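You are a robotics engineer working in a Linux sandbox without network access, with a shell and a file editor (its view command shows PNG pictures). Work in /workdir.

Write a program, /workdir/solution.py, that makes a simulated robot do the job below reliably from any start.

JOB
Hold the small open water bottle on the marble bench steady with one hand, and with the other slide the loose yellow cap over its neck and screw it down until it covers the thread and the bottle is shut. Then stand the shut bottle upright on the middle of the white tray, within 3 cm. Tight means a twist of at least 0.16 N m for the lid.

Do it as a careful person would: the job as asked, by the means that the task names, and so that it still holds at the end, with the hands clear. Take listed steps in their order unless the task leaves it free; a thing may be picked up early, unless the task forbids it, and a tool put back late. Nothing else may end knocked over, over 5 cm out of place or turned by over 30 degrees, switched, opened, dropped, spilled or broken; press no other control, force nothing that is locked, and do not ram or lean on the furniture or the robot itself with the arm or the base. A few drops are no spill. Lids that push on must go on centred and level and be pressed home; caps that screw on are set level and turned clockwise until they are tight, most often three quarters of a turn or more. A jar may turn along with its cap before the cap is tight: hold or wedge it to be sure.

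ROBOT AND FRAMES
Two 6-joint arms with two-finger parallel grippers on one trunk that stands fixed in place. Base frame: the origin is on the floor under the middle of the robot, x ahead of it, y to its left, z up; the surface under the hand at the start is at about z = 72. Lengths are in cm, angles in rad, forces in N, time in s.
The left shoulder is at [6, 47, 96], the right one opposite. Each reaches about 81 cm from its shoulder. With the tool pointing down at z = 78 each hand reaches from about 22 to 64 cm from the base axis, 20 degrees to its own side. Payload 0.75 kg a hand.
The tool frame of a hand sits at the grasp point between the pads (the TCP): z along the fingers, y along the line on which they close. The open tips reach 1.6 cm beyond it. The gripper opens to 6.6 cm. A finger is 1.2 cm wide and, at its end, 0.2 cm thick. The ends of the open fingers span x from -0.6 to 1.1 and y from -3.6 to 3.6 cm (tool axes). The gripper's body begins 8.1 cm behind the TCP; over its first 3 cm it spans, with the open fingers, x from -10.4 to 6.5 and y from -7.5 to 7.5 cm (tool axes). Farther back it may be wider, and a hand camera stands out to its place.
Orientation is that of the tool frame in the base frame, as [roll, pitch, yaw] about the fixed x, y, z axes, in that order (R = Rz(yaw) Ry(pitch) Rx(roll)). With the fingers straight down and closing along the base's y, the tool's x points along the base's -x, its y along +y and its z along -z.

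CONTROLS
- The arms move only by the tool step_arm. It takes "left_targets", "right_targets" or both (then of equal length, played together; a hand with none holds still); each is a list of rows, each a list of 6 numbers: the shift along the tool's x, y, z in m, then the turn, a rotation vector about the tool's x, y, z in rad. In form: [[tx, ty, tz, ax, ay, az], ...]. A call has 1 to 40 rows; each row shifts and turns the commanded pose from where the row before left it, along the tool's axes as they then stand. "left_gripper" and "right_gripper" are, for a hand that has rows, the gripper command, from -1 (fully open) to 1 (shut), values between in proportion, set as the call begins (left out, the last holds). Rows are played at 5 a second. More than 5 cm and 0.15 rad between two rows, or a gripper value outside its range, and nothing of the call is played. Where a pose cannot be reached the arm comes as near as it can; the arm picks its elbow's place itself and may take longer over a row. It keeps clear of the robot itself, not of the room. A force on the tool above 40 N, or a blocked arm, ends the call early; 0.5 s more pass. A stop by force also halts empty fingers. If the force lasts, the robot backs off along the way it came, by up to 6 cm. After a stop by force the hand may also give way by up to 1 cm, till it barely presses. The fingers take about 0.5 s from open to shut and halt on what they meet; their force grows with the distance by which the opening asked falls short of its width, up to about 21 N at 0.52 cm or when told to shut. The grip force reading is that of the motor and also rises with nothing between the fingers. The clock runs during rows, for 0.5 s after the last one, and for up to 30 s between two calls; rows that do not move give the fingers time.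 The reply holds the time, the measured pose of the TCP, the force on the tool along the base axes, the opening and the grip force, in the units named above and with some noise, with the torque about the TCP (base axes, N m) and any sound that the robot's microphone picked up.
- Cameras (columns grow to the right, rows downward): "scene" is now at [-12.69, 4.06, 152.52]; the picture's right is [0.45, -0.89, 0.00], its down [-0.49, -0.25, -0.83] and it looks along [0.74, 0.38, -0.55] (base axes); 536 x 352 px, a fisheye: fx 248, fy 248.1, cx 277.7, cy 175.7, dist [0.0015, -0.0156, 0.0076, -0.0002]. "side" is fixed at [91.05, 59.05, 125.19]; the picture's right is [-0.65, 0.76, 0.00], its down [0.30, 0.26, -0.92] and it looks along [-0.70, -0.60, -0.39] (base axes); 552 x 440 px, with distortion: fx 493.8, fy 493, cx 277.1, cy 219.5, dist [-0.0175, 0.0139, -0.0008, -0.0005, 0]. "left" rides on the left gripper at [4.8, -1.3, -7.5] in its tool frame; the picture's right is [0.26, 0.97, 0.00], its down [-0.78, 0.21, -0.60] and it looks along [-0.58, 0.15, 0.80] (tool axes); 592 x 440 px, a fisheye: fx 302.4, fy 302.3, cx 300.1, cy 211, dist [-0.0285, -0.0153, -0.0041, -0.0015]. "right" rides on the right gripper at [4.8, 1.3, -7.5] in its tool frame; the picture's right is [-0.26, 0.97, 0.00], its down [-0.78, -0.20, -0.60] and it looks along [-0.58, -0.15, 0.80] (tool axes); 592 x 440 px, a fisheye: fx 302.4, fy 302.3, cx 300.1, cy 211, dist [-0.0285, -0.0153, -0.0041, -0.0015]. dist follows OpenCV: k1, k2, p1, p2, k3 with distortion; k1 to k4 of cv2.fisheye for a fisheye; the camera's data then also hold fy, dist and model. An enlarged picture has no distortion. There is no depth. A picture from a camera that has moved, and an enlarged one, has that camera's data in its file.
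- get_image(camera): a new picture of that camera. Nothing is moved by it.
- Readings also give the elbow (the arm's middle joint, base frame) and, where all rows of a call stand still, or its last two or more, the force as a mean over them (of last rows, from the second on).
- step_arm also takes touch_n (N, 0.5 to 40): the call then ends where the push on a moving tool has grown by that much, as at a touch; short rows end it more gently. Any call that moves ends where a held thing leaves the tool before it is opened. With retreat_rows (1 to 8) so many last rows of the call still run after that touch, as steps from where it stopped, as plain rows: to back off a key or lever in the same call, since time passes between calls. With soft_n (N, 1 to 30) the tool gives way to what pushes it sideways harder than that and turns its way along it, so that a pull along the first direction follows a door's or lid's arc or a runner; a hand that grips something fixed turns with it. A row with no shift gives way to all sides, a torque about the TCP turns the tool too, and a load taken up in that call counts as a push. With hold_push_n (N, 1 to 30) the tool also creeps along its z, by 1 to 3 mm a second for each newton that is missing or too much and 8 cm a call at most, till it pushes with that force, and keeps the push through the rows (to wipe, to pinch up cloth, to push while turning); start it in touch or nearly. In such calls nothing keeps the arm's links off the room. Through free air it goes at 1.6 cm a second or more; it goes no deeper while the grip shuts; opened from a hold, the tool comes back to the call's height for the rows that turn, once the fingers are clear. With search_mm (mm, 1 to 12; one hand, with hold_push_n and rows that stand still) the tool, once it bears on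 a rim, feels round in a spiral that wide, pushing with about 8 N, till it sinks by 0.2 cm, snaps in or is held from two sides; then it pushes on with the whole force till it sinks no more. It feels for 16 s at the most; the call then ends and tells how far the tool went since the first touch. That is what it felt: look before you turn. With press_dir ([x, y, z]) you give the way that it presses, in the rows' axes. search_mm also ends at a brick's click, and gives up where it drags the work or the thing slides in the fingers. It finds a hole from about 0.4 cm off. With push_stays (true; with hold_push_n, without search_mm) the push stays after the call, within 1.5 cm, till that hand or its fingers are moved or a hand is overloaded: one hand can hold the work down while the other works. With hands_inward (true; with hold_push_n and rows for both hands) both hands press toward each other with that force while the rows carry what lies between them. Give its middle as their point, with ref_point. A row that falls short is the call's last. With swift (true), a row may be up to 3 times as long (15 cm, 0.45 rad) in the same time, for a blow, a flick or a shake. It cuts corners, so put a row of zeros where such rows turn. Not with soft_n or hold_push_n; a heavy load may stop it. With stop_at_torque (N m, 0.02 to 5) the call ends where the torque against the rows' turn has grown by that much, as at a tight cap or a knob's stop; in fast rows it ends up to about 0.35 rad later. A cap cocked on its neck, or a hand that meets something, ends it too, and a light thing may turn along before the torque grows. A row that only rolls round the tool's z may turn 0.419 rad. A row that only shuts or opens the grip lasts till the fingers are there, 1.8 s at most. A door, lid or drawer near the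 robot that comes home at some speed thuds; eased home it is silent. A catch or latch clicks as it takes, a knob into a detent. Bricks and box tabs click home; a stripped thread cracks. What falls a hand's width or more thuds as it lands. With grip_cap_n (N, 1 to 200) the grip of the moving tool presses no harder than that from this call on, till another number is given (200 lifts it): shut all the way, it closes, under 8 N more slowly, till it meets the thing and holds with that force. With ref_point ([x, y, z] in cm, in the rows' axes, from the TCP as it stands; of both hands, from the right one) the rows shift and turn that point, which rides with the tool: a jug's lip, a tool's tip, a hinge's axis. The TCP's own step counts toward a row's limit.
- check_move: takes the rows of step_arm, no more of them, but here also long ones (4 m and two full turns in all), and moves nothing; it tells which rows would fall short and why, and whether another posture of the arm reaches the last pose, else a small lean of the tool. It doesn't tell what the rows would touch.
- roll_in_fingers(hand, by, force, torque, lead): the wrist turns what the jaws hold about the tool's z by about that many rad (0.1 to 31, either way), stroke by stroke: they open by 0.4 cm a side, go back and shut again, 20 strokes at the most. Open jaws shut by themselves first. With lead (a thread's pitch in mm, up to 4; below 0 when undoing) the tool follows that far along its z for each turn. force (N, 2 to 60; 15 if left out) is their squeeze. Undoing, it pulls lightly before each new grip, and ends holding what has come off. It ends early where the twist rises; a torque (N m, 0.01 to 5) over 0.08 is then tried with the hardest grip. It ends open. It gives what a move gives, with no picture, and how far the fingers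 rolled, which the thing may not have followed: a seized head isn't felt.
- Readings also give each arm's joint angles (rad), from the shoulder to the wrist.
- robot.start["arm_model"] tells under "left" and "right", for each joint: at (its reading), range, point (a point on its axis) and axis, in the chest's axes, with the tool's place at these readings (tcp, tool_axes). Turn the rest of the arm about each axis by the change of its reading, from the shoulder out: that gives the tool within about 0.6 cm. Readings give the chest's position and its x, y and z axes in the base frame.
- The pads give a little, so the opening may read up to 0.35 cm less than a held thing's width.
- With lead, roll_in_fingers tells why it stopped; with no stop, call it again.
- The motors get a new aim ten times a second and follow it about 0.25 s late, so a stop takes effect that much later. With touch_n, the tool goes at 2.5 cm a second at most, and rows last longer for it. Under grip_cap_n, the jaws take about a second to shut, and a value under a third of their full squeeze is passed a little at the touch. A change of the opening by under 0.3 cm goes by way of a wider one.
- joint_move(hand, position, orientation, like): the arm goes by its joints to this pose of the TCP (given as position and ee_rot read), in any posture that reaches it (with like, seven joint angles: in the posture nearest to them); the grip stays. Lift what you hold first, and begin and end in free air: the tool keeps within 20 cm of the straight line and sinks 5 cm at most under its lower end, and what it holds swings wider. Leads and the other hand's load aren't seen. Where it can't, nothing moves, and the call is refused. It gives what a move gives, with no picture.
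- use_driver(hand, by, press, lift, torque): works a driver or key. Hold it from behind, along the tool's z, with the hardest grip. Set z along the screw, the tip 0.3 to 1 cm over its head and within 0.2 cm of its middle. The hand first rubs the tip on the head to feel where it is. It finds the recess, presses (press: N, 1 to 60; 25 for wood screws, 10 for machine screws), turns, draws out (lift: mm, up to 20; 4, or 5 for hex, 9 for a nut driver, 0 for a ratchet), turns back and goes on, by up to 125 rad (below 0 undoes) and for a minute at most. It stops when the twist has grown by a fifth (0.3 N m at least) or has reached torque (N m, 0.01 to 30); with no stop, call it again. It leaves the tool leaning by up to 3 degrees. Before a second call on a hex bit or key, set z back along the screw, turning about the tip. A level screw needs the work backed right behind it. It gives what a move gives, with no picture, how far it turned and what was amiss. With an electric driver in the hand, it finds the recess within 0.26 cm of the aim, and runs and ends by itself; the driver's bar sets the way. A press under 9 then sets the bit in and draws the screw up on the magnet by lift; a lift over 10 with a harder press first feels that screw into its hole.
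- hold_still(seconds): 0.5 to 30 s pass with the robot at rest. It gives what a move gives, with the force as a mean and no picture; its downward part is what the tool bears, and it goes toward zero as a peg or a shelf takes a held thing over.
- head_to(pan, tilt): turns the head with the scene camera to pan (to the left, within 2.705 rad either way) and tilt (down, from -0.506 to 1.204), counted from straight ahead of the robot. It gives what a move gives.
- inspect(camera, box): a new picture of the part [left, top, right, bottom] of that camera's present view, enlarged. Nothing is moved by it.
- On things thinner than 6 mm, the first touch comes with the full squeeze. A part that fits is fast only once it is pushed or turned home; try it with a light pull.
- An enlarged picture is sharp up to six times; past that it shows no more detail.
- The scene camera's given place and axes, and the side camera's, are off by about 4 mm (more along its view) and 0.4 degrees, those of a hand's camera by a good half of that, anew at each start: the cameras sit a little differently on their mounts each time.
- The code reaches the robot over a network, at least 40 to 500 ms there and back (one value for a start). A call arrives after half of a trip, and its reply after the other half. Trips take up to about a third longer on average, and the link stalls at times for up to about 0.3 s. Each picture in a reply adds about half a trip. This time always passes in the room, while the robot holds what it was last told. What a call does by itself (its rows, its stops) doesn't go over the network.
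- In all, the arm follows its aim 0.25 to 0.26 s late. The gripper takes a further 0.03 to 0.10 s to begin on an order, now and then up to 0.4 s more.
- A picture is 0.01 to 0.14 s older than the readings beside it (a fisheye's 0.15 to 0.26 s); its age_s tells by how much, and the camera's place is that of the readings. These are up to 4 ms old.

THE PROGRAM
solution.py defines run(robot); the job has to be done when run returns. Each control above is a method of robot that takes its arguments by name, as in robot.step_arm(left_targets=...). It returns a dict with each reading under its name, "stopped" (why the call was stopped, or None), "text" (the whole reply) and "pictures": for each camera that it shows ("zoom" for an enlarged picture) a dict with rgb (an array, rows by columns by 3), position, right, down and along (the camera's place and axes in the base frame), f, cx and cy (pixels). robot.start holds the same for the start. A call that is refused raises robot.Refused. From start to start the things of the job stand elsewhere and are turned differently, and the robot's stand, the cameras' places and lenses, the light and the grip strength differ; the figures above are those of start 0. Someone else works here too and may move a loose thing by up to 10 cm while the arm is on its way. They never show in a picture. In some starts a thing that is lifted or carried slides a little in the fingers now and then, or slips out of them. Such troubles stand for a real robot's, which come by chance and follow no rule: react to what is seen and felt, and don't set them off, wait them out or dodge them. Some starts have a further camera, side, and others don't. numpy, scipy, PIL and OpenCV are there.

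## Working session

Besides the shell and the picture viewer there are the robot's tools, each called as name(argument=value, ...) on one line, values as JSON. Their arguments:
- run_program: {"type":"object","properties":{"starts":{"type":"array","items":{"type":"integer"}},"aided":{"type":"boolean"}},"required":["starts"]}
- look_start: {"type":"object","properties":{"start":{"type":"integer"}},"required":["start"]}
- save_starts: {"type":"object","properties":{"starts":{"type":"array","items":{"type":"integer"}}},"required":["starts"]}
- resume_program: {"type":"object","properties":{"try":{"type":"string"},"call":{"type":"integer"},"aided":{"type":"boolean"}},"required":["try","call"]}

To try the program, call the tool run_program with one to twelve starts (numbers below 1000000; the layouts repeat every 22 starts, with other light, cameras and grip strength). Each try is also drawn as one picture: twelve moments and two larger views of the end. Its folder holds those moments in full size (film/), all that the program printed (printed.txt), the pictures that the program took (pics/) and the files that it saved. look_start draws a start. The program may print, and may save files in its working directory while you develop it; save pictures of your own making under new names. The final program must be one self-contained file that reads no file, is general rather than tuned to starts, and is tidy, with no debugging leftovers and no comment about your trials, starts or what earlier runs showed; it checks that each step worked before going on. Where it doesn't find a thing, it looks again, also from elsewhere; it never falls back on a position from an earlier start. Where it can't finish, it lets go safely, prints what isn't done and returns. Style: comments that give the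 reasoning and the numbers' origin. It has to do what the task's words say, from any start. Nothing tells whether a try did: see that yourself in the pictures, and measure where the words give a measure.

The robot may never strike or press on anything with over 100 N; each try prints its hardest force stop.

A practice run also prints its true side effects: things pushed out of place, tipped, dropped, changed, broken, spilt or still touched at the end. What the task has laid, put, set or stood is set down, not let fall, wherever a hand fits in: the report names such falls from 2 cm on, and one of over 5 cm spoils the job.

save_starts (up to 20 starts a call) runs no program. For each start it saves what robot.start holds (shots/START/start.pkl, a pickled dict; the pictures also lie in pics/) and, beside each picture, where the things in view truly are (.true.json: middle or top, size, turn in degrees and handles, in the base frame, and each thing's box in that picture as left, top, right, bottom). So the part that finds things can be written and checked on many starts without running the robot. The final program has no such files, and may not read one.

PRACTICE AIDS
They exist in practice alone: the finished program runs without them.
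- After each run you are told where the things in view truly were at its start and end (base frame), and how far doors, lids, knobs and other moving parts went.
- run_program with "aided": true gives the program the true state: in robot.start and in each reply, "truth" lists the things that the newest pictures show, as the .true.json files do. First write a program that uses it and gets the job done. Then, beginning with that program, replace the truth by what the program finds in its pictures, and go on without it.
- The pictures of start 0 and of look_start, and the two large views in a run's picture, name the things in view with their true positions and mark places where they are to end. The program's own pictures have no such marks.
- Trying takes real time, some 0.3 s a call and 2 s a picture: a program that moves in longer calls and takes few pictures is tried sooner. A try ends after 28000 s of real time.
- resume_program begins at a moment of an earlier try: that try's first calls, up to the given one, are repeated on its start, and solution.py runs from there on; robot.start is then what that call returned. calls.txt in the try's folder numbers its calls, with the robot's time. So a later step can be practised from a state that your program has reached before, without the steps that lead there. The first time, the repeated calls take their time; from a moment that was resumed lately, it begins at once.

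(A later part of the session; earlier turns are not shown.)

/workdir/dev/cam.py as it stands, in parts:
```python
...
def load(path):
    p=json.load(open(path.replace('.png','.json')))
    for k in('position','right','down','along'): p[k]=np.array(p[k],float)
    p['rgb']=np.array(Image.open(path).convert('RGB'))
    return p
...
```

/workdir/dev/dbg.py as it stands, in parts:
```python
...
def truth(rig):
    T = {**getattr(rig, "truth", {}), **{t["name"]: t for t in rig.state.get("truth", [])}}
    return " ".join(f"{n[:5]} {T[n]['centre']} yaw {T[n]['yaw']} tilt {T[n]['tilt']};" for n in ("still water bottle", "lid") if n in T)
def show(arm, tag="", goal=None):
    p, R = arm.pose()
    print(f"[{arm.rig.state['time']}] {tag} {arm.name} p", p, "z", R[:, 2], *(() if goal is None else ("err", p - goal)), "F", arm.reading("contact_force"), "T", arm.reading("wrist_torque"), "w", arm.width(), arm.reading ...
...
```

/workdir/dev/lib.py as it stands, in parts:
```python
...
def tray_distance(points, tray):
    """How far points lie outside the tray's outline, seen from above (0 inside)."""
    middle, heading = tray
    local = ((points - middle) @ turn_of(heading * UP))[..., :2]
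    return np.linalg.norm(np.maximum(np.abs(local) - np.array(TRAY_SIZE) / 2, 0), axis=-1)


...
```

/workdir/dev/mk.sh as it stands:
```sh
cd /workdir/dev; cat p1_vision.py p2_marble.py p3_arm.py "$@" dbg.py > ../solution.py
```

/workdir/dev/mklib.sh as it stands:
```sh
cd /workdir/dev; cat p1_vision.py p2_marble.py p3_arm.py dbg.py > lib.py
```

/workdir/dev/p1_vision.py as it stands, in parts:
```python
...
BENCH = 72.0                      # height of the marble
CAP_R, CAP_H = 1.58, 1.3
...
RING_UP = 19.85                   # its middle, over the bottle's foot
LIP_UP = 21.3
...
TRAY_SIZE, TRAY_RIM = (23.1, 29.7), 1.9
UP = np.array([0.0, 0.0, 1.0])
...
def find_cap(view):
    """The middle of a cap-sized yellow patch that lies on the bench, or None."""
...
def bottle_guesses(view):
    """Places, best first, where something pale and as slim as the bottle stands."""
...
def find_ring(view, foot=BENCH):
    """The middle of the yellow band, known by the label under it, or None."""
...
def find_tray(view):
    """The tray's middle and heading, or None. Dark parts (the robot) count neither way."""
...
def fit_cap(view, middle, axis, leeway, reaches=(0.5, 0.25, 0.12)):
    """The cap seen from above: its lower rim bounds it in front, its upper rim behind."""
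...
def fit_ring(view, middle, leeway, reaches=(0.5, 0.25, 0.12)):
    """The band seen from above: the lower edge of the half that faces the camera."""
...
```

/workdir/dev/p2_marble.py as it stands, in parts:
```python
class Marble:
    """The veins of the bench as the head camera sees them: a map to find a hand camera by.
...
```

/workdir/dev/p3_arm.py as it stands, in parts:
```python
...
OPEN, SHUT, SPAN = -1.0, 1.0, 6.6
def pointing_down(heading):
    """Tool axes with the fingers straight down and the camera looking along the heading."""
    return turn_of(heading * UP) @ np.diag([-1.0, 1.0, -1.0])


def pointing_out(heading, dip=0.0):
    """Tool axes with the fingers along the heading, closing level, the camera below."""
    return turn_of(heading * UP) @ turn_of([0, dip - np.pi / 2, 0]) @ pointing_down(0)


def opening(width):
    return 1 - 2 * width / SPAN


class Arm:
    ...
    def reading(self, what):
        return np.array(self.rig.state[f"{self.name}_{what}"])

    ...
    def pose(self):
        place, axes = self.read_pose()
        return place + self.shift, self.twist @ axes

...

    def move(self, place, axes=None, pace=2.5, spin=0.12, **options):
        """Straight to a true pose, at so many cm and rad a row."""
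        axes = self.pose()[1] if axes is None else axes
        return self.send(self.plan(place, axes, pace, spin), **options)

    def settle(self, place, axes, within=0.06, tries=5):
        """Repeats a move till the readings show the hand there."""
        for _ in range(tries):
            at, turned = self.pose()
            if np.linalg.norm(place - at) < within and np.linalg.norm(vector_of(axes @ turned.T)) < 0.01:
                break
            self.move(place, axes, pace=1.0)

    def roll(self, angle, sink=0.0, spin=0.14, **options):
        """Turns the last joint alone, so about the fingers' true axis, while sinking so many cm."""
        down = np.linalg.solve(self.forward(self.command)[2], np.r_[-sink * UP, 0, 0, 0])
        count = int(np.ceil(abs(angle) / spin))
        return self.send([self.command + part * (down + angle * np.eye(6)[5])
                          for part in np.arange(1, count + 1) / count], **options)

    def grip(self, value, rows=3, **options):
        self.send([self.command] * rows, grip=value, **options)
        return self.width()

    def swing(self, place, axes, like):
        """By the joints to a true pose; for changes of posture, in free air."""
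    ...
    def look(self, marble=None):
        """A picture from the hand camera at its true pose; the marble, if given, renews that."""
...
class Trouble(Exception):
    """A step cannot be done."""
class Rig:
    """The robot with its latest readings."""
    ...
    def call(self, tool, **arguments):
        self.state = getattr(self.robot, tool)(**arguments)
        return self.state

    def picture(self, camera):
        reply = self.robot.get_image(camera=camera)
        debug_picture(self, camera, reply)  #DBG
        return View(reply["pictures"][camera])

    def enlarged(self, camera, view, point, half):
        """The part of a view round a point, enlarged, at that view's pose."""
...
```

```bash
cd /workdir; for s in 7 0 1; do cat runs/014_start$s/printed.txt | sed 's/still //; s/; lid.*//; s/ T \[[^]]*\]//; s/ left p \[[^]]*\]//'; done
```

```text
ring [42.16 -9.35 91.85]
[11.7]  z [ 0.51 -0.78 -0.35] F [ 2.2 -1.9  7.8] w 6.61 0.0 [41.1, -9.4, 82.6] yaw -122.0 tilt 0
  look left True (168, 208) shift [1.18 0.51 0.25] twist [-2.79  2.41  2.21]
[17.2] neck z [ 0.54 -0.84  0.  ] err [ 0.07 -0.01 -0.09] F [-9.8 13.8  7.2] w 6.61 0.1 [41.1, -9.4, 82.6] yaw -122.0 tilt 0
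[20.1] dz -3 z [ 0.54 -0.84  0.  ] err [-0.04 -0.12 -0.22] F [-5.3 11.4  8.4] w 6.61 0.1 [41.1, -9.4, 82.6] yaw -122.0 tilt 0
[24.2]   soft z [ 0.54 -0.84  0.  ] err [-0.   -0.18 -0.21] F [-6.7 11.6  5.8] w 4.26 6.4 [41.1, -9.4, 82.7] yaw -122.0 tilt 0
[27.7] dz -4 z [ 0.54 -0.84 -0.01] err [-0.02 -0.01 -0.41] F [-1.4  1.4  5.9] w 6.55 0.0 [41.1, -9.4, 82.6] yaw -122.0 tilt 0
[31.3]   soft z [ 0.54 -0.84 -0.  ] err [-0.02 -0.01 -0.45] F [-4.9  5.3  8. ] w 5.13 6.2 [41.1, -9.4, 82.6] yaw -122.0 tilt 0
[34.8] dz -5 z [ 0.54 -0.84 -0.01] err [-0.   -0.03 -0.37] F [-7.2 13.3  8.4] w 6.61 0.0 [41.1, -9.4, 82.6] yaw -122.0 tilt 0
[38.0]   soft z [ 0.54 -0.84  0.  ] err [-0.   -0.05 -0.19] F [-3.9  8.   7.2] w 5.65 5.9 [41.1, -9.4, 82.7] yaw -121.0 tilt 0
[41.6] dz -6 z [ 0.54 -0.84  0.  ] err [ 0.2   0.17 -0.26] F [-7.6 10.7  6.4] w 6.55 0.1 [41.1, -9.4, 82.7] yaw -121.0 tilt 0
[44.8]   soft z [ 0.54 -0.84  0.  ] err [ 0.19  0.12 -0.25] F [-4.6  7.2  6.5] w 5.97 6.0 [41.3, -9.3, 82.7] yaw -121.0 tilt 1
[48.4] dz -7 z [ 0.54 -0.84 -0.  ] err [ 0.06  0.16 -0.38] F [-6.9 12.3 10. ] w 6.58 0.1 [41.1, -9.4, 82.6] yaw -121.0 tilt 0
[51.4]   soft z [ 0.54 -0.84  0.  ] err [ 0.03  0.07 -0.32] F [-2.7  8.1  5. ] w 5.97 6.2 [41.1, -9.4, 82.7] yaw -121.0 tilt 0
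[54.9] dz -8 z [ 0.54 -0.84 -0.  ] err [ 0.06  0.14 -0.5 ] F [-8.1 11.6  9.5] w 6.58 0.0 [41.1, -9.4, 82.6] yaw -121.0 tilt 0
[57.8]   soft z [ 0.54 -0.84  0.  ] err [ 0.01  0.09 -0.47] F [-5.8  7.5  8. ] w 5.97 6.1 [41.1, -9.4, 82.7] yaw -121.0 tilt 0
[60.0] open z [ 0.54 -0.84  0.  ] err [ 0.04  0.09 -0.45] F [-6.   7.1  6.6] w 6.58 0.0 [41.1, -9.4, 82.6] yaw -122.0 tilt 0
[62.1] full z [ 0.54 -0.84  0.  ] err [-0.    0.04 -0.44] F [-5.8  7.8  6.5] w 5.77 27.0 [41.1, -9.4, 82.7] yaw -121.0 tilt 0
[64.1] lift 1 z [ 0.54 -0.84 -0.02] err [-0.16  0.24 -1.45] F [  9.5 -12.3 -13.8] w 5.77 26.4 [41.0, -9.2, 82.6] yaw -121.0 tilt 0
[66.5] lift 2 z [ 0.54 -0.84 -0.04] err [-0.29  0.29 -1.59] F [  8.5 -15.3 -20.4] w 5.77 26.9 [40.9, -9.1, 83.5] yaw -121.0 tilt 0
[69.0] lift 3 z [ 0.54 -0.84 -0.02] err [-0.08  0.17 -0.51] F [  9.3 -16.5 -18.9] w 5.77 26.2 [41.1, -9.3, 85.6] yaw -121.0 tilt 1
[71.2] lift 4 z [ 0.54 -0.84 -0.02] err [-0.06  0.1  -0.51] F [ 11.5 -17.3 -18. ] w 5.77 26.2 [41.1, -9.3, 86.6] yaw -121.0 tilt 1
[73.0] lift 3 z [ 0.53 -0.85  0.01] err [-0.03 -0.14  1.27] F [-8.2 12.2  4.4] w 5.77 26.8 [41.1, -9.6, 87.4] yaw -121.0 tilt 2
[75.5] lift 2 z [ 0.54 -0.84  0.01] err [-0.03  0.03  0.17] F [-7.6 13.9  5.9] w 5.77 26.8 [41.1, -9.4, 85.2] yaw -121.0 tilt 2
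[77.5] lift 1 z [ 0.54 -0.84  0.01] err [0.18 0.1  0.08] F [-8.  11.4  6.3] w 5.77 27.1 [41.3, -9.3, 84.2] yaw -121.0 tilt 2
[79.5] lift 0 z [ 0.54 -0.84  0.01] err [0.22 0.07 0.14] F [-5.1  8.9  5.3] w 5.77 26.8 [41.4, -9.4, 83.2] yaw -121.0 tilt 2
[81.3] lift -0.5 z [ 0.54 -0.84  0.01] err [ 0.03 -0.09  0.11] F [-5.5  9.6  4.4] w 5.77 26.7 [41.2, -9.6, 82.7] yaw -121.0 tilt 2
[83.4] open z [ 0.54 -0.84  0.01] F [-5.7 10.9  3.3] w 6.61 0.1 [41.4, -9.9, 82.6] yaw -121.0 tilt 0
[85.8] dz -6 z [ 0.54 -0.84  0.01] err [ 0.09 -0.08 -0.21] F [  7.6 -13.8 -14.4] w 6.61 0.0 [41.4, -9.9, 82.6] yaw -121.0 tilt 0
[88.1] dz -4 z [ 0.54 -0.84 -0.  ] err [-0.03  0.06  0.01] F [  9.1 -13.4 -13.2] w 6.61 0.0 [41.4, -9.9, 82.6] yaw -121.0 tilt 0
[90.7] dz -1 z [ 0.54 -0.84 -0.01] err [-0.08  0.09  0.09] F [  8.7 -14.6 -11.3] w 6.61 0.0 [41.4, -9.9, 82.6] yaw -121.0 tilt 0
ring [ 37.62 -10.94  91.85]
[9.4]  z [ 0.45 -0.82 -0.35] F [ 2.6 -3.2  6.8] w 6.6 0.1 [36.8, -11.2, 82.6] yaw 81.0 tilt 0
  look left True (250, 303) shift [ 1.45  1.25 -0.16] twist [ 2.68 -1.99  0.26]
[18.5] neck z [ 0.48 -0.88  0.  ] err [-0.02 -0.05  0.09] F [-2.8  2.1 -8.5] w 6.6 0.0 [36.8, -11.2, 82.6] yaw 81.0 tilt 0
[20.5] dz -3 z [ 0.48 -0.88  0.02] err [ 0.15 -0.14  1.11] F [-7.9 13.6  7.6] w 6.6 0.0 [36.8, -11.2, 82.6] yaw 81.0 tilt 0
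[24.5]   soft z [ 0.47 -0.88  0.02] err [ 0.17 -0.18  1.09] F [-3.7  4.1  3.6] w 3.6 5.5 [36.8, -11.2, 82.6] yaw 81.0 tilt 0
[28.1] dz -4 z [ 0.48 -0.88  0.01] err [ 0.18 -0.08  0.42] F [-7.8 12.3  7.8] w 6.6 0.1 [36.8, -11.2, 82.6] yaw 81.0 tilt 0
[31.4]   soft z [ 0.49 -0.87  0.01] err [ 0.14 -0.12  0.45] F [-4.1  9.5  5.5] w 4.76 3.8 [36.8, -11.2, 82.7] yaw 81.0 tilt 0
[34.6] dz -5 z [ 0.48 -0.88  0.01] err [ 0.11 -0.04  0.32] F [-8.  13.5  9.5] w 6.6 0.1 [36.8, -11.2, 82.6] yaw 81.0 tilt 0
[37.4]   soft z [ 0.48 -0.88  0.01] err [ 0.16 -0.1   0.35] F [-5.4  8.3  8.2] w 5.47 5.3 [36.8, -11.2, 82.7] yaw 81.0 tilt 0
[40.2] dz -6 z [ 0.48 -0.88  0.01] err [ 0.08 -0.08  0.22] F [-6.3 13.7  7.9] w 6.6 0.0 [36.8, -11.2, 82.6] yaw 81.0 tilt 0
[42.9]   soft z [ 0.48 -0.88  0.01] err [ 0.05 -0.13  0.19] F [-6.2 13.8  6.7] w 5.78 5.3 [36.7, -11.3, 82.7] yaw 81.0 tilt 0
[45.9] dz -7 z [ 0.47 -0.88  0.01] err [-0.12 -0.19  0.34] F [-4.7 10.   7.8] w 6.6 0.1 [36.8, -11.2, 82.6] yaw 81.0 tilt 0
[48.5]   soft z [ 0.48 -0.88  0.01] err [-0.02 -0.15  0.33] F [-2.6  7.6  6.7] w 5.81 5.6 [36.7, -11.3, 82.7] yaw 81.0 tilt 1
[51.4] dz -8 z [ 0.48 -0.88  0.  ] err [ 0.06  0.   -0.02] F [-6.  12.9 10.5] w 6.6 0.0 [36.8, -11.2, 82.6] yaw 81.0 tilt 0
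[54.0]   soft z [ 0.48 -0.88  0.01] err [0.07 0.   0.04] F [-6.   9.   8.1] w 5.81 5.4 [36.8, -11.2, 82.7] yaw 81.0 tilt 0
[55.6] open z [ 0.49 -0.87  0.01] err [0.22 0.03 0.02] F [-4.5  8.7  6.3] w 6.6 0.0 [36.8, -11.2, 82.6] yaw 81.0 tilt 0
[57.3] full z [ 0.48 -0.88  0.01] err [ 0.17 -0.02  0.04] F [-2.9  5.5  5.2] w 5.64 20.9 [36.9, -11.2, 82.7] yaw 81.0 tilt 0
[58.5] lift 1 z [ 0.48 -0.88 -0.01] err [-0.03  0.15 -0.96] F [  7.8 -15.  -14.5] w 5.61 20.5 [36.7, -11.0, 82.7] yaw 80.0 tilt 0
[60.2] lift 2 z [ 0.48 -0.88 -0.04] err [-0.24  0.2  -1.49] F [  8.2 -16.8 -20.8] w 5.61 20.7 [36.5, -10.9, 83.1] yaw 80.0 tilt 2
[62.2] lift 3 z [ 0.48 -0.88 -0.01] err [-0.11  0.07 -0.21] F [  8.9 -16.7 -19.6] w 5.64 21.2 [36.6, -11.1, 85.4] yaw 80.0 tilt 0
[63.7] lift 4 z [ 0.48 -0.88 -0.01] err [-0.13  0.03 -0.33] F [  7.7 -16.7 -20.7] w 5.61 20.9 [36.6, -11.1, 86.3] yaw 80.0 tilt 0
[64.9] lift 3 z [ 0.48 -0.88  0.02] err [ 0.03 -0.1   1.38] F [-8.5 15.4  5.4] w 5.61 21.4 [36.7, -11.3, 87.0] yaw 80.0 tilt 2
[66.8] lift 2 z [ 0.48 -0.88  0.  ] err [-0.03  0.05  0.16] F [-6.6 15.4  7.3] w 5.61 21.1 [36.7, -11.1, 84.8] yaw 80.0 tilt 1
[68.2] lift 1 z [ 0.48 -0.88  0.  ] err [-0.01 -0.02  0.16] F [-7.2 13.7  6.9] w 5.61 20.7 [36.7, -11.2, 83.7] yaw 80.0 tilt 1
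[69.7] lift 0 z [ 0.48 -0.88  0.  ] err [ 0.03 -0.06  0.09] F [-7.3 15.1  7.4] w 5.61 20.6 [36.7, -11.2, 82.7] yaw 80.0 tilt 1
[70.9] lift -0.5 z [ 0.49 -0.87  0.01] err [ 0.12 -0.19  0.57] F [-6.7 16.1  9.3] w 5.64 21.1 [36.8, -11.4, 82.7] yaw 81.0 tilt 1
[72.5] open z [ 0.48 -0.88  0.01] F [-5.2 10.4  7.2] w 6.6 0.0 [36.9, -11.5, 82.6] yaw 81.0 tilt 0
[74.2] dz -6 z [ 0.48 -0.88  0.  ] err [ 0.14 -0.1  -0.43] F [  7.1 -15.8 -13.1] w 6.6 0.0 [36.9, -11.5, 82.6] yaw 81.0 tilt 0
[76.0] dz -4 z [ 0.48 -0.88 -0.01] err [-0.02  0.08 -0.04] F [  8.1 -15.3 -12.5] w 6.6 0.0 [36.9, -11.5, 82.6] yaw 81.0 tilt 0
[78.3] dz -1 z [ 0.48 -0.88 -0.01] err [-0.08  0.07 -0.06] F [  5.2 -14.  -11.6] w 6.6 0.0 [36.9, -11.5, 82.6] yaw 81.0 tilt 0
ring [52.02 -7.07 91.85]
[11.4]  z [ 0.61 -0.71 -0.35] F [ 3.1 -3.3  6.9] w 6.59 0.0 [52.4, -7.5, 82.6] yaw -152.0 tilt 0
  look left True (188, 210) shift [-0.27  0.45 -0.37] twist [ 2.76 -1.68 -1.23]
[22.1] neck z [ 0.65 -0.76 -0.01] err [-0.12 -0.09 -0.25] F [-5.1  5.7 -5.9] w 6.59 0.0 [52.4, -7.5, 82.6] yaw -152.0 tilt 0
[24.8] dz -3 z [ 0.65 -0.76  0.01] err [-0.1  -0.01  0.56] F [-12.3  13.4   7.4] w 6.59 0.0 [52.4, -7.5, 82.6] yaw -152.0 tilt 0
[29.2]   soft z [ 0.65 -0.76  0.01] err [0.03 0.04 0.51] F [-8.8 10.7  5.1] w 3.84 4.3 [52.4, -7.5, 82.7] yaw -152.0 tilt 0
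[33.0] dz -4 z [ 0.64 -0.77  0.  ] err [-0.05 -0.08 -0.08] F [-10.9  14.7   8.4] w 6.59 0.2 [52.4, -7.5, 82.6] yaw -152.0 tilt 0
[36.8]   soft z [ 0.65 -0.76  0.01] err [ 0.01 -0.14 -0.05] F [-8.9 12.   4.5] w 4.9 5.0 [52.3, -7.6, 82.7] yaw -152.0 tilt 0
[40.3] dz -5 z [ 0.65 -0.76 -0.  ] err [-0.    0.01 -0.11] F [-14.   14.6   9.4] w 6.59 0.1 [52.4, -7.5, 82.6] yaw -152.0 tilt 0
[43.3]   soft z [ 0.65 -0.76  0.  ] err [ 0.13 -0.03 -0.09] F [-11.4  13.4   7.8] w 5.65 3.6 [52.4, -7.5, 82.7] yaw -152.0 tilt 0
[46.6] dz -6 z [ 0.65 -0.76  0.  ] err [-0.12 -0.19  0.01] F [-9.2 10.9  7.8] w 6.59 0.1 [52.4, -7.5, 82.7] yaw -152.0 tilt 0
[49.4]   soft z [ 0.64 -0.77  0.01] err [-0.1  -0.21  0.04] F [-7.3 10.7  7. ] w 6.06 4.1 [52.2, -7.6, 82.7] yaw -152.0 tilt 1
[52.7] dz -7 z [ 0.65 -0.76 -0.  ] err [ 0.01 -0.06 -0.  ] F [-13.4  16.    9.6] w 6.56 0.1 [52.4, -7.5, 82.6] yaw -152.0 tilt 0
[55.7]   soft z [ 0.65 -0.76  0.  ] err [ 0.11 -0.02  0.06] F [-6.1  7.3  6.1] w 6.1 5.2 [52.4, -7.5, 82.7] yaw -152.0 tilt 0
[59.2] dz -8 z [ 0.64 -0.76  0.  ] err [-0.06 -0.18 -0.03] F [-13.2  14.9  10. ] w 6.59 0.1 [52.4, -7.5, 82.6] yaw -152.0 tilt 0
[62.1]   soft z [ 0.64 -0.77  0.01] err [-0.02 -0.18  0.02] F [-3.7  5.6  5.2] w 6.05 5.0 [52.3, -7.6, 82.7] yaw -153.0 tilt 1
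[63.9] open z [ 0.65 -0.76  0.01] err [-0.07 -0.22  0.1 ] F [-4.5  5.2  4.3] w 6.59 0.0 [52.4, -7.5, 82.6] yaw -153.0 tilt 0
[65.9] full z [ 0.64 -0.77  0.01] err [-0.03 -0.2   0.12] F [-5.8  8.8  6.3] w 5.86 20.1 [52.3, -7.6, 82.7] yaw -152.0 tilt 1
[67.5] lift 1 z [ 0.65 -0.76 -0.01] err [-0.04  0.02 -0.85] F [ 13.2 -17.5 -14.6] w 5.86 19.7 [52.2, -7.4, 82.7] yaw -152.0 tilt 1
[69.5] lift 2 z [ 0.65 -0.76 -0.03] err [-0.26  0.31 -1.85] F [ 15.  -20.2 -21.1] w 5.84 19.8 [52.0, -7.0, 82.7] yaw -152.0 tilt 1
EARLY left stopped in row 7 (left hand): the force on the tool passed its limit at 40 N (the readings are from after the stop); the commanded pose is now the measured one []
[71.8] lift 3 z [ 0.65 -0.76 -0.05] err [-0.23  0.47 -2.87] F [ 1.4 -0.6 -0.7] w 5.84 19.9 [52.0, -6.9, 82.7] yaw -151.0 tilt 1
EARLY left stopped in row 9 (left hand): the force on the tool passed its limit at 40 N (the readings are from after the stop); the commanded pose is now the measured one []
[74.8] lift 4 z [ 0.65 -0.76 -0.06] err [-0.47  0.46 -3.87] F [ 0.5  0.2 -1.5] w 5.84 19.6 [51.8, -6.9, 82.7] yaw -151.0 tilt 1
[77.8] lift 3 z [ 0.65 -0.76 -0.03] err [-0.19  0.3  -1.78] F [-4.7  5.3 -1.7] w 5.73 20.3 [51.9, -6.9, 82.7] yaw -151.0 tilt 0
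[79.4] lift 2 z [ 0.65 -0.76  0.  ] err [ 0.09 -0.08  0.43] F [-12.1  16.4   5.3] w 5.73 19.6 [52.2, -7.4, 84.0] yaw -151.0 tilt 2
[81.2] lift 1 z [ 0.65 -0.76  0.01] err [-0.1  -0.08  0.33] F [-12.4  17.8   7.1] w 5.73 19.4 [52.0, -7.4, 82.9] yaw -151.0 tilt 2
[83.1] lift 0 z [ 0.65 -0.76  0.03] err [ 0.15 -0.22  1.15] F [-17.2  16.1   8. ] w 5.73 19.4 [52.2, -7.5, 82.7] yaw -151.0 tilt 2
[85.1] lift -0.5 z [ 0.64 -0.76  0.03] err [ 0.1  -0.26  1.63] F [-10.5  12.8  13.6] w 5.73 19.2 [52.2, -7.6, 82.7] yaw -151.0 tilt 2
[87.3] open z [ 0.65 -0.76  0.01] F [-0.8  0.7  4.9] w 6.59 0.0 [52.4, -7.8, 82.6] yaw -151.0 tilt 0
[89.6] dz -6 z [ 0.65 -0.76 -0.02] err [-0.18  0.18 -2.09] F [ 12.3 -17.  -13.1] w 6.59 0.1 [52.4, -7.8, 82.6] yaw -151.0 tilt 0
[92.6] dz -4 z [ 0.65 -0.76 -0.  ] err [0.15 0.18 0.08] F [ 12.7 -17.3 -12.8] w 6.59 0.0 [52.4, -7.8, 82.6] yaw -151.0 tilt 0
[95.0] dz -1 z [ 0.65 -0.76 -0.  ] err [ 0.06  0.09 -0.04] F [ 13.8 -15.  -11.9] w 6.59 0.1 [52.4, -7.8, 82.6] yaw -151.0 tilt 0
```

```bash
cd /workdir; sh dev/mklib.sh; cat > dev/t4.py <<'EOF'
from lib import *
import json,glob
SL,SR=np.array([6,47,0.]),np.array([6,-47,0.])
def level_heading(p):
    d=p-SL; h=np.arctan2(d[...,1],d[...,0])
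    return np.minimum(h,-np.arccos(np.clip(np.minimum((p[...,0]-26)/20,(p[...,0]-29)/11),-0.2,1)))
def faults(p,cap,tray):
    h=level_heading(p);w=p-20*np.stack([np.cos(h),np.sin(h),0*h],-1)
    return np.stack([np.linalg.norm((w-SL)[...,:2],axis=-1)-47.5,np.linalg.norm((p-SR)[...,:2],axis=-1)-52.5,12.5-np.linalg.norm((p-cap)[...,:2],axis=-1),29-p[...,0],4.5-tray_distance(p,tray)],-1)
G=np.mgrid[24:50:0.5,-25:10:0.5,0:1].reshape(3,-1).T
for s in range(22):
    T={}
    for f in glob.glob(f'../shots/{s}/pics/*.true.json'):
        for t in json.load(open(f))['things']: T[t['name']]=t
    b=np.array(T['still water bottle']['centre']);c=np.array(T['lid']['centre']);t=(np.array(T['white tray']['centre']),np.radians(T['white tray']['yaw']))
    f=faults(G,c,t).max(1);i=f.argmin()
    print(s,b[:2],'now %.1f'%faults(b,c,t).max(),faults(b,c,t),'best',G[i,:2],'%.1f'%f[i],faults(G[i],c,t))
EOF
cd dev; python t4.py
```

```text
0 [ 36.8 -11.2] now 3.4 [ -1.65  -5.27   3.43  -7.8  -18.23] best [32.5 -5.5] -3.3 [ -8.38  -3.26  -3.39  -3.5  -12.24]
1 [52.4 -7.5] now 8.4 [  4.08   8.44  -5.83 -23.4  -16.75] best [32.5 -5.5] -3.3 [ -8.38  -3.26  -3.39  -3.5  -14.75]
2 [ 54.1 -11.1] now 7.9 [  7.93   7.52  -5.03 -25.1  -13.85] best [32.5 -5.5] -3.3 [-8.38 -3.26 -3.39 -3.5  -9.7 ]
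3 [33.4 -5.2] now -1.5 [-8.38 -2.52 -3.32 -4.4  -1.48] best [31.5 -7. ] -2.5 [-7.11 -5.06 -2.51 -2.5  -2.89]
4 [39.9 -3.2] now 2.9 [ -6.93   2.89  -4.32 -10.9   -4.85] best [32.5 -5.5] -3.3 [ -8.38  -3.26  -3.39  -3.5  -11.13]
5 [31.8 -5.5] now -2.8 [-8.41 -3.63 -3.69 -2.8  -6.41] best [32.5 -5.5] -3.3 [-8.38 -3.26 -3.39 -3.5  -6.05]
6 [ 41.7 -12.6] now 2.0 [  1.97  -2.92  -0.19 -12.7   -1.79] best [ 33. -10.] -3.5 [-4.32 -6.7  -3.66 -4.   -3.54]
7 [41.1 -9.4] now -1.1 [ -1.07  -1.06  -3.24 -12.1   -6.92] best [34.  -8.5] -4.7 [ -5.29  -4.89  -4.74  -5.   -10.48]
8 [ 34.8 -19. ] now 4.5 [  4.51 -12.33   3.25  -5.8  -15.34] best [33.  -7.5] -4.0 [-6.52 -4.65 -4.15 -4.   -5.29]
9 [41.4 -7.4] now 0.6 [ -2.6    0.62  -5.26 -12.4   -7.74] best [34.  -8.5] -4.7 [-5.29 -4.89 -4.74 -5.   -7.8 ]
10 [47.7 -4.2] now 7.3 [ -1.47   7.26  -5.54 -18.7  -19.1 ] best [32.5 -5.5] -3.3 [ -8.38  -3.26  -3.39  -3.5  -17.31]
11 [ 41.7 -10.2] now 2.4 [ -0.07  -1.23   2.43 -12.7   -6.15] best [33.  -7.5] -3.9 [-6.52 -4.65 -4.15 -4.   -3.91]
12 [ 39.3 -10. ] now 2.5 [ -1.49  -2.72   2.5  -10.3   -3.78] best [30.5 -9. ] -1.4 [-5.27 -7.29 -1.4  -1.5  -1.79]
13 [ 56.5 -10.8] now 9.6 [  9.25   9.63 -10.04 -27.5  -14.92] best [34.  -8.5] -4.7 [-5.29 -4.89 -4.74 -5.   -8.15]
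14 [51.1 -7. ] now 7.8 [  2.86   7.78  -2.01 -22.1  -12.32] best [29.5 -6.5] -0.2 [-7.08 -5.68 -0.25 -0.5  -0.51]
15 [40.4 -8.8] now 1.2 [ -1.95  -1.09   1.21 -11.4   -5.87] best [32.5 -5.5] -3.3 [-8.38 -3.26 -3.39 -3.5  -6.06]
16 [ 35.2 -12.2] now 3.8 [-1.49 -7.07  3.82 -6.2  -9.99] best [32.5 -5.5] -3.3 [-8.38 -3.26 -3.39 -3.5  -4.45]
17 [ 51.8 -14.9] now 9.5 [  9.5    3.43  -0.26 -22.8   -7.14] best [34.  -8.5] -4.9 [-5.29 -4.89 -6.79 -5.   -8.48]
18 [ 26.4 -16.4] now 2.6 [  2.64 -15.72  -0.6    2.6   -6.6 ] best [ 29.5 -11. ] -0.5 [-3.27 -9.51 -0.59 -0.5  -0.58]
19 [ 49.7 -10.1] now 4.7 [  4.4    4.7   -5.84 -20.7  -12.89] best [34.  -8.5] -4.7 [ -5.29  -4.89  -4.74  -5.   -12.15]
20 [ 32.1 -10.4] now 4.2 [ -4.15  -7.55   4.21  -3.1  -18.56] best [31. -3.] -1.9 [-10.4   -1.89  -1.92  -2.   -11.11]
21 [39.2 -9.1] now 1.6 [ -2.31  -2.11   1.6  -10.2   -3.81] best [32. -6.] -2.8 [-7.98 -3.95 -3.15 -3.   -2.84]
```

```bash
cd /workdir; cat > dev/p4_job.py <<'EOF'


# ---------------------------------------------------------------- the job

PARK = {"left": np.array([22.0, 42.0, 110.0]), "right": np.array([28.0, -42.0, 110.0])}
TRAY_FLOOR = BENCH + 0.7
HAND = 20.0                # wrist to TCP
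BODY_GRIP = 12.3           # over the foot: 2 cm under the cone, and over the centre of mass
CAP_GRIP = 1.1             # TCP over the cap's middle; the tips then end just over its rim
LEAD = 0.3 / (2 * np.pi)   # cm that the cap sinks per rad


def flat(v):
    return np.linalg.norm(v[..., :2], axis=-1)


def bearing(v):
    return np.arctan2(v[..., 1], v[..., 0])


def way(heading):
    return np.stack([np.cos(heading), np.sin(heading), 0 * heading], -1)


def at(place, z):
    return np.array([place[0], place[1], z])


class Job:
    def __init__(self, robot):
        self.rig = Rig(robot)
        self.left, self.right = self.rig.left, self.rig.right
        self.floor = BENCH         # what the bottle stands on
        self.marble = self.wide = self.ring = self.cap = self.tray = None

    # ---- looking

    def survey(self):
        for arm in (self.right, self.left):
            self.park(arm)
        self.rig.call("head_to", pan=0, tilt=0.85)
        self.wide = self.rig.picture("scene")
        halves = [self.from_head([45, y, BENCH], 90) for y in (25, -25)]
        self.marble = Marble(halves)
        self.tray = find_tray(halves[0]) or find_tray(self.wide)
        self.cap = find_cap(halves[1])
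        self.ring = self.find_bottle()
        if self.cap is None:
            self.cap = self.search_cap()
        print("survey ring", self.ring, "cap", self.cap, "tray", self.tray, truth(self.rig))  #DBG

    def from_head(self, point, half):
        return self.rig.enlarged("scene", self.wide, point, half)

    def find_bottle(self):
        for guess in bottle_guesses(self.wide):
            ring = find_ring(self.from_head(guess + 13 * UP, 40), self.floor)
            if ring is not None:
                return ring
        raise Trouble("the bottle is not to be seen")

    def search_cap(self):
        for x, y in ((36, -28), (44, -22), (30, -12), (36, -42)):
            self.right.move(np.array([x, y, 101.0]), pointing_down(0))
            cap = find_cap(self.right.look(self.marble))
            if cap is not None:
                return cap
        raise Trouble("the cap is not to be seen")

    def check_bottle(self):
        ring = find_ring(self.from_head(self.ring - 7 * UP, 40), self.floor)
        print("  check", ring)  #DBG
        if ring is None or flat(ring - self.ring) > 1.0:
            raise Trouble("the bottle is not where it was")

    # ---- moving about

    def park(self, arm):
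        place, axes = arm.pose()
        if axes[2, 2] > -0.5:
            arm.move(at(place, 106))
            arm.swing(PARK[arm.name], pointing_down(0), arm.rest)
            return
        if place[2] < 97:
            arm.move(at(place, 97.5), pace=1.5)
        joints = arm.joints()
        if abs(joints[5] - joints[0]) > 1.2:
            arm.roll(joints[0] - joints[5], spin=0.3)
        arm.move(PARK[arm.name], pointing_down(0))

    def side_heading(self, place):
        """From the left shoulder, but turned right as far as keeps the hand off the platform."""
        room = np.minimum((place[..., 0] - 26) / HAND, (place[..., 0] - 29) / 11)
        return np.minimum(bearing(place - self.left.shoulder), -np.arccos(np.clip(room, -0.2, 1)))

    def unfit(self, places):
        """By how many cm a place for the bottle fails its worst demand; below 0 it is good."""
        wrist = places - HAND * way(self.side_heading(places))
        return np.max([flat(wrist - self.left.shoulder) - 47.5,
                       flat(places - self.right.shoulder) - 52.5,
                       12.5 - flat(places - self.cap),
                       29 - places[..., 0],
                       4.5 - tray_distance(places, self.tray)], 0)

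    def lift(self, arm, z):
        place, axes = arm.pose()
        for _ in range(6):
            arm.move(at(place, z), axes, pace=0.6)
            show(arm, "lift", at(place, z))  #DBG
            if arm.pose()[0][2] > z - 0.5:
                return
        raise Trouble("the bottle does not come up")

    def set_down(self, arm, goal, axes):
        height = arm.pose()[0][2]
        for _ in range(5):
            arm.move(goal - 0.2 * UP, axes, pace=0.4)
            show(arm, "lower", goal)  #DBG
            before, height = height, arm.pose()[0][2]
            if height < goal[2] + 0.05 or abs(before - height) < 0.05:
                break
        arm.grip(OPEN, rows=4)
        show(arm, "released", goal)  #DBG

    # ---- the steps

    def make_room(self):
        """The right hand carries the bottle by its neck to where both hands can work on it."""
        right = self.right
        places = np.mgrid[26:50:0.5, -25:10:0.5, 0:1].reshape(3, -1).T + self.ring[2] * UP
        spot = places[np.maximum(self.unfit(places), -3).__add__(0.01 * flat(places - self.ring)).argmin()]
        print("spot", spot, self.unfit(spot))  #DBG
        axes = pointing_out(bearing(self.ring - right.shoulder), 1.0)
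        neck = self.ring + 0.9 * UP
        for back in (11, 5):
            right.move(neck - back * axes[:, 2], axes)
            view = right.look(self.marble)
            ring = find_ring(view)
            print("  ring by hand", ring)  #DBG
            self.check_bottle()
        right.move(neck, axes, pace=1.0)
        right.settle(neck, axes, 0.2, 2)
        self.check_bottle()
        width = right.grip(SHUT, rows=4)
        show(right, "neck", neck)  #DBG
        if not 1.8 < width < 3.0:
            right.grip(OPEN)
            raise Trouble("the neck is not between the fingers")
        height = right.pose()[0][2]
        self.lift(right, height + 2.0)
        axes = pointing_out(bearing(spot - right.shoulder), 1.0)
        right.move(at(spot, height + 2.0), axes, pace=1.0, spin=0.05)
        show(right, "carried", at(spot, height + 2.0))  #DBG
        self.set_down(right, at(spot, height), axes)
        right.move(right.pose()[0] - 8 * axes[:, 2], pace=1.5)
        self.wide = self.rig.picture("scene")
        self.park(right)
        self.wide = self.rig.picture("scene")
        self.ring = self.find_bottle()

    def hold_bottle(self):
        """The left hand comes round the neck, slides down the cone and grips the body."""
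        left = self.left
        heading = self.side_heading(self.ring)
        level, dipped, ahead = pointing_out(heading), pointing_out(heading, 0.35), way(heading)
        standoff = self.ring - 16 * ahead
        wrist = standoff - HAND * ahead - left.shoulder
        left.swing(at(standoff, 104), dipped, [-bearing(wrist), 0.2, 2.2, 0, -0.8, 0])
        left.move(standoff + 2 * UP, dipped)
        if not left.look(self.marble).located:
            raise Trouble("the left hand cannot tell where it is")
        self.check_bottle()
        neck = self.ring - 1.0 * UP
        left.move(neck - 7 * ahead, level)
        self.check_bottle()
        left.move(neck, level, pace=1.5)
        left.settle(neck, level, 0.15, 3)
        self.check_bottle()
        body = at(self.ring, self.floor + BODY_GRIP)
        left.move(body + 3 * UP, level, pace=1.0)
        left.move(body, level, pace=0.6)
        show(left, "body", body)  #DBG
        width = left.grip(SHUT, rows=4)
        show(left, "held", body)  #DBG
        if not 5.3 < width < 6.3:
            raise Trouble("the bottle is not between the fingers")

    def pick_cap(self):
        right = self.right
        toward = bearing(self.ring - self.cap)
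        axes = pointing_down(toward - np.pi / 2 * np.sign(toward) if flat(self.ring - self.cap) < 17 else 0)
        right.move(at(self.cap, 98), axes)
        for height in (88, 79, 75.5):
            right.move(at(self.cap, height), axes, pace=2.0)
            cap = find_cap(right.look(self.marble))
            print("  cap", cap)  #DBG
            if cap is None or flat(cap - self.cap) > 2.0:
                raise Trouble("the cap is not where it was")
            self.cap = cap
        goal = self.cap + CAP_GRIP * UP
        right.move(goal, axes, pace=0.5)
        right.settle(goal, axes, 0.1, 3)
        width = right.grip(SHUT, rows=4)
        show(right, "cap", goal)  #DBG
        if not 2.8 < width < 3.3:
            raise Trouble("the cap is not between the fingers")
        right.move(at(goal, 97.2), axes, pace=2.0)

    def sight(self):
        """The held cap's middle and axis, and the band's middle, from the right camera."""
        right = self.right
        zoom = self.rig.enlarged("right", right.look(), self.ring + 2 * UP, 110)
        place, axes = right.pose()
        cap, axis, cap_seen = fit_cap(zoom, place + CAP_GRIP * axes[:, 2], -axes[:, 2], (0.3, 0.3, 0.3, 0.05))
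        ring, ring_seen = fit_ring(zoom, self.ring, (0.5, 0.5, 0.2))
        print("  sight cap", cap, np.degrees(axis[:2]), round(cap_seen, 2), "ring", ring, round(ring_seen, 2), "off", cap - ring, "in tool", (cap - place) @ axes)  #DBG
        if min(cap_seen, ring_seen) < 0.5:
            raise Trouble("cap and neck are not to be made out")
        self.ring = ring
        return cap, axis

    def seat_cap(self):
        right, axes = self.right, pointing_down(0)
        right.move(at(self.ring, 97.2), axes, pace=2.0)
        right.look(self.marble)
        for _ in range(6):
            cap, axis = self.sight()
            miss = self.ring + (LIP_UP - RING_UP + CAP_H / 2 + 0.5) * UP - cap
            if flat(miss) < 0.07 and abs(miss[2]) < 0.4:
                break
            right.move(right.pose()[0] + miss, axes, pace=0.6)
            show(right, "align")  #DBG
        seat = right.pose()[0] + self.ring + 1.25 * UP - cap
        for _ in range(3):
            right.move(seat - 0.15 * UP, axes, pace=0.25)
            show(right, "seat", seat)  #DBG
            if right.pose()[0][2] < seat[2] + 0.25:
                return
        raise Trouble("the cap does not slide over the neck")

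    def screw_cap(self):
        right = self.right
        turned = 0.0
        while turned < 12:
            before = right.joints()[5]
            room = 2.9 - before
            if room < 0.25:
                right.grip(opening(5.0))
                right.roll(-4.0, spin=0.4)
                right.grip(SHUT, rows=4)
                show(right, "regrip")  #DBG
                continue
            angle, spin = (min(room, 4.0 - turned + 0.01), 0.14) if turned < 3.9 else (min(room, 0.15), 0.05)
            done = right.roll(angle, angle * LEAD, spin, stop_at_torque=0.3)
            turned += right.joints()[5] - before
            self.rig.picture("scene")  #DBG
            show(right, f"turned {turned:.2f} L {self.left.reading('wrist_torque')[2]}")  #DBG
            if turned > 5.8:
                break
        right.grip(OPEN)

    def stand_on_tray(self):
        left = self.left
        over_foot = left.pose()[0][2] - self.floor
        high = BENCH + TRAY_RIM + 1.5 + over_foot
        self.lift(left, high)
        axes = pointing_out(self.side_heading(self.tray[0]))
        left.move(at(self.tray[0], high), axes, pace=1.2, spin=0.05)
        show(left, "carried", at(self.tray[0], high))  #DBG
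        tray = find_tray(self.from_head([45, 25, BENCH], 90))
        print("tray now", tray)  #DBG
        self.set_down(left, at(self.tray[0], TRAY_FLOOR + over_foot), axes)
        self.floor = TRAY_FLOOR
        self.park(left)
        self.wide = self.rig.picture("scene")
        self.ring = self.find_bottle()
        print("end ring", self.ring, "tray", find_tray(self.from_head([45, 25, BENCH], 90)))  #DBG

    def run(self):
        self.survey()
        if self.unfit(self.ring) > 0:
            self.make_room()
        self.hold_bottle()
        self.pick_cap()
        self.seat_cap()
        self.screw_cap()
        self.park(self.right)
        self.stand_on_tray()


def run(robot):
    try:
        Job(robot).run()
    except Trouble as trouble:
        print("NOT DONE:", trouble)
EOF
sed -i 's/def move(self, place, axes=None, pace=2.5, spin=0.12/def move(self, place, axes=None, pace=2.5, spin=0.1/' dev/p3_arm.py
sh dev/mk.sh p4_job.py
cat > show.sh <<'EOF'
# usage: show.sh run start
cat /workdir/runs/$1_start$2/printed.txt | sed 's/still /B/; s/ yaw / /g; s/ tilt / t/g; s/ p \[[^]]*\]\( z[^]]*\] err\)/\1/; s/  */ /g; s/\[ /[/g; s/ \]/]/g'
EOF
```

```text
(no output)
```

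run_program(starts=[7,1], aided=true)

```text
start 7: the program ran to its end; ended at 75 s after 57 calls; force stops 0; side effects: water bottle is still touched; water bottle/cap is still touched; picture: runs/015_start7/film.png
truly, at the start (base frame, cm): still water bottle middle [41.1, -9.4, 82.6], turned -122.0 degrees; white tray middle [44.9, 16.5, 72.9], turned -127.0 degrees; lid middle [39.0, -25.0, 72.6], turned -90.0 degrees
truly, at the end (base frame, cm): still water bottle middle [41.2, -9.5, 82.7], turned -122.0 degrees; white tray middle [44.9, 16.5, 72.9], turned -127.0 degrees; lid middle [41.2, -9.5, 93.3], turned -81.0 degrees; steel flask middle [72.6, -7.5, 86.6], turned -87.0 degrees; flask lid middle [72.5, -5.9, 101.2], turned -87.0 degrees
truly, parts that move: left low cupboard door turns from 0 (shut) to 108 (open) degrees: 0 at the start, 0 to 0 on the way, 0 at the end
z [ 0. -0. -1.] F [3.  1.1 6.1] T [-0.21  0.3   0.04] w 3.02 26.4 still [41.1, -9.5, 82.7] yaw -122.0 tilt 0; lid [41.2, -9.3, 94.6] yaw -81.0 tilt 0;
  sight cap [42.41 -9.08 94.37] [-0.12  0.44] 0.91 ring [42.41 -9.28 91.79] 0.98 off [0.   0.2  2.58] in tool [ 0.05 -0.19  1.18]
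[60.4] align right p [42.38 -9.06 95.14] z [-0.   -0.01 -1.  ] F [13.5 13.9  2.6] T [-0.26  0.08 -0.05] w 3.02 27.1 still [41.1, -9.5, 82.7] yaw -122.0 tilt 0; lid [41.2, -9.5, 94.2] yaw -81.0 tilt 0;
  sight cap [42.33 -9.25 93.98] [0.3  0.76] 0.92 ring [42.41 -9.26 91.76] 0.93 off [-0.08  0.01  2.22] in tool [ 0.05 -0.18  1.16]
[62.4] align right p [42.61 -8.93 95.56] z [ 0.  0. -1.] F [-1.5 -0.7 -4.6] T [-0.1  -0.05  0.02] w 3.02 26.5 still [41.1, -9.5, 82.7] yaw -122.0 tilt 0; lid [41.4, -9.3, 94.6] yaw -81.0 tilt 0;
  sight cap [42.56 -9.11 94.39] [-0.12  0.04] 0.94 ring [42.39 -9.28 91.75] 0.97 off [0.17 0.17 2.64] in tool [ 0.05 -0.18  1.17]
[64.5] align right p [42.45 -9.18 95.08] z [-0.01 -0.   -1.  ] F [18.1 19.2  2.5] T [-0.24  0.3   0.  ] w 3.02 26.5 still [41.1, -9.5, 82.7] yaw -122.0 tilt 0; lid [41.2, -9.6, 94.1] yaw -81.0 tilt 0;
  sight cap [42.37 -9.39 93.92] [0.56 0.52] 0.94 ring [42.41 -9.27 91.73] 0.9 off [-0.04 -0.12  2.19] in tool [ 0.07 -0.2   1.16]
[66.6] align right p [42.56 -9.08 95.63] z [-0.  0. -1.] F [-2.3 -2.2 -9.1] T [ 0.35 -0.16 -0.05] w 3.02 27.1 still [41.1, -9.5, 82.7] yaw -122.0 tilt 0; lid [41.3, -9.5, 94.6] yaw -81.0 tilt 0;
  sight cap [42.52 -9.27 94.46] [0.11 0.24] 0.92 ring [42.41 -9.28 91.71] 0.97 off [0.11 0.   2.75] in tool [ 0.05 -0.19  1.18]
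[68.6] align right p [42.49 -9.16 95.44] z [ 0.  0. -1.] F [18.1 18.   3. ] T [-0.22  0.31 -0.03] w 3.02 26.8 still [41.1, -9.5, 82.7] yaw -122.0 tilt 0; lid [41.3, -9.6, 94.4] yaw -81.0 tilt 0;
[71.0] seat right p [42.52 -9.13 94.91] z [ 0.02  0.01 -1.  ] err [0.14 0.03 0.97] F [11.1  9.4 17.7] T [-0.23  0.56  0.03] w 3.02 26.2 still [41.1, -9.5, 82.7] yaw -122.0 tilt 0; lid [41.3, -9.5, 93.9] yaw -81.0 tilt 1;
[73.0] seat right p [42.41 -9.04 94.3 ] z [ 0.01  0.01 -1.  ] err [0.03 0.12 0.36] F [-1.5 -5.  12.8] T [-0.08 -0.05  0.01] w 3.02 26.3 still [41.2, -9.5, 82.7] yaw -122.0 tilt 0; lid [41.2, -9.5, 93.3] yaw -81.0 tilt 0;
[74.5] seat right p [42.46 -9.03 94.29] z [ 0.    0.01 -1.  ] err [0.08 0.13 0.35] F [-12.3 -12.5   9.4] T [-0.43 -0.16 -0.06] w 3.02 26.1 still [41.2, -9.5, 82.7] yaw -122.0 tilt 0; lid [41.2, -9.5, 93.3] yaw -81.0 tilt 0;
NOT DONE: the cap does not slide over the neck

start 1: the program ran to its end; ended at 20 s after 15 calls; force stops 0; side effects: none; picture: runs/015_start1/film.png
truly, at the start (base frame, cm): still water bottle middle [52.4, -7.5, 82.6], turned -152.0 degrees; white tray middle [47.2, 25.3, 72.9], turned 90.0 degrees; lid middle [39.0, -20.0, 72.6], turned -90.0 degrees; flask lid middle [72.5, -0.9, 101.2], turned -87.0 degrees; steel flask middle [72.6, -2.4, 86.6], turned -87.0 degrees
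truly, at the end (base frame, cm): still water bottle middle [52.4, -7.5, 82.6], turned -152.0 degrees; white tray middle [47.2, 25.3, 72.9], turned 90.0 degrees; steel flask middle [72.6, -2.4, 86.6], turned -87.0 degrees; flask lid middle [72.5, -0.9, 101.2], turned -87.0 degrees; lid middle [39.0, -20.0, 72.6], turned -90.0 degrees
survey ring [52.02 -7.06 91.85] cap [ 38.54 -19.51  72.65] tray (array([46.5, 25.5, 73.9]), np.float64(1.5707963267948966)) still [52.4, -7.5, 82.6] yaw -152.0 tilt 0; lid [39.0, -20.0, 72.6] yaw -90.0 tilt 0;
spot [32.   -5.   91.85] -3.0
  look right True (198, 221) shift [-0.23  0.15 -0.21] twist [-0.59  0.84  1.35]
  ring by hand [39.65 16.79 91.85]
  check [52.06 -7.07 91.85]
  look right True (154, 167) shift [-0.2   0.09 -0.2 ] twist [-0.64  0.85  1.25]
  ring by hand None
  check [51.98 -7.12 91.85]
  check None
NOT DONE: the bottle is not where it was
```

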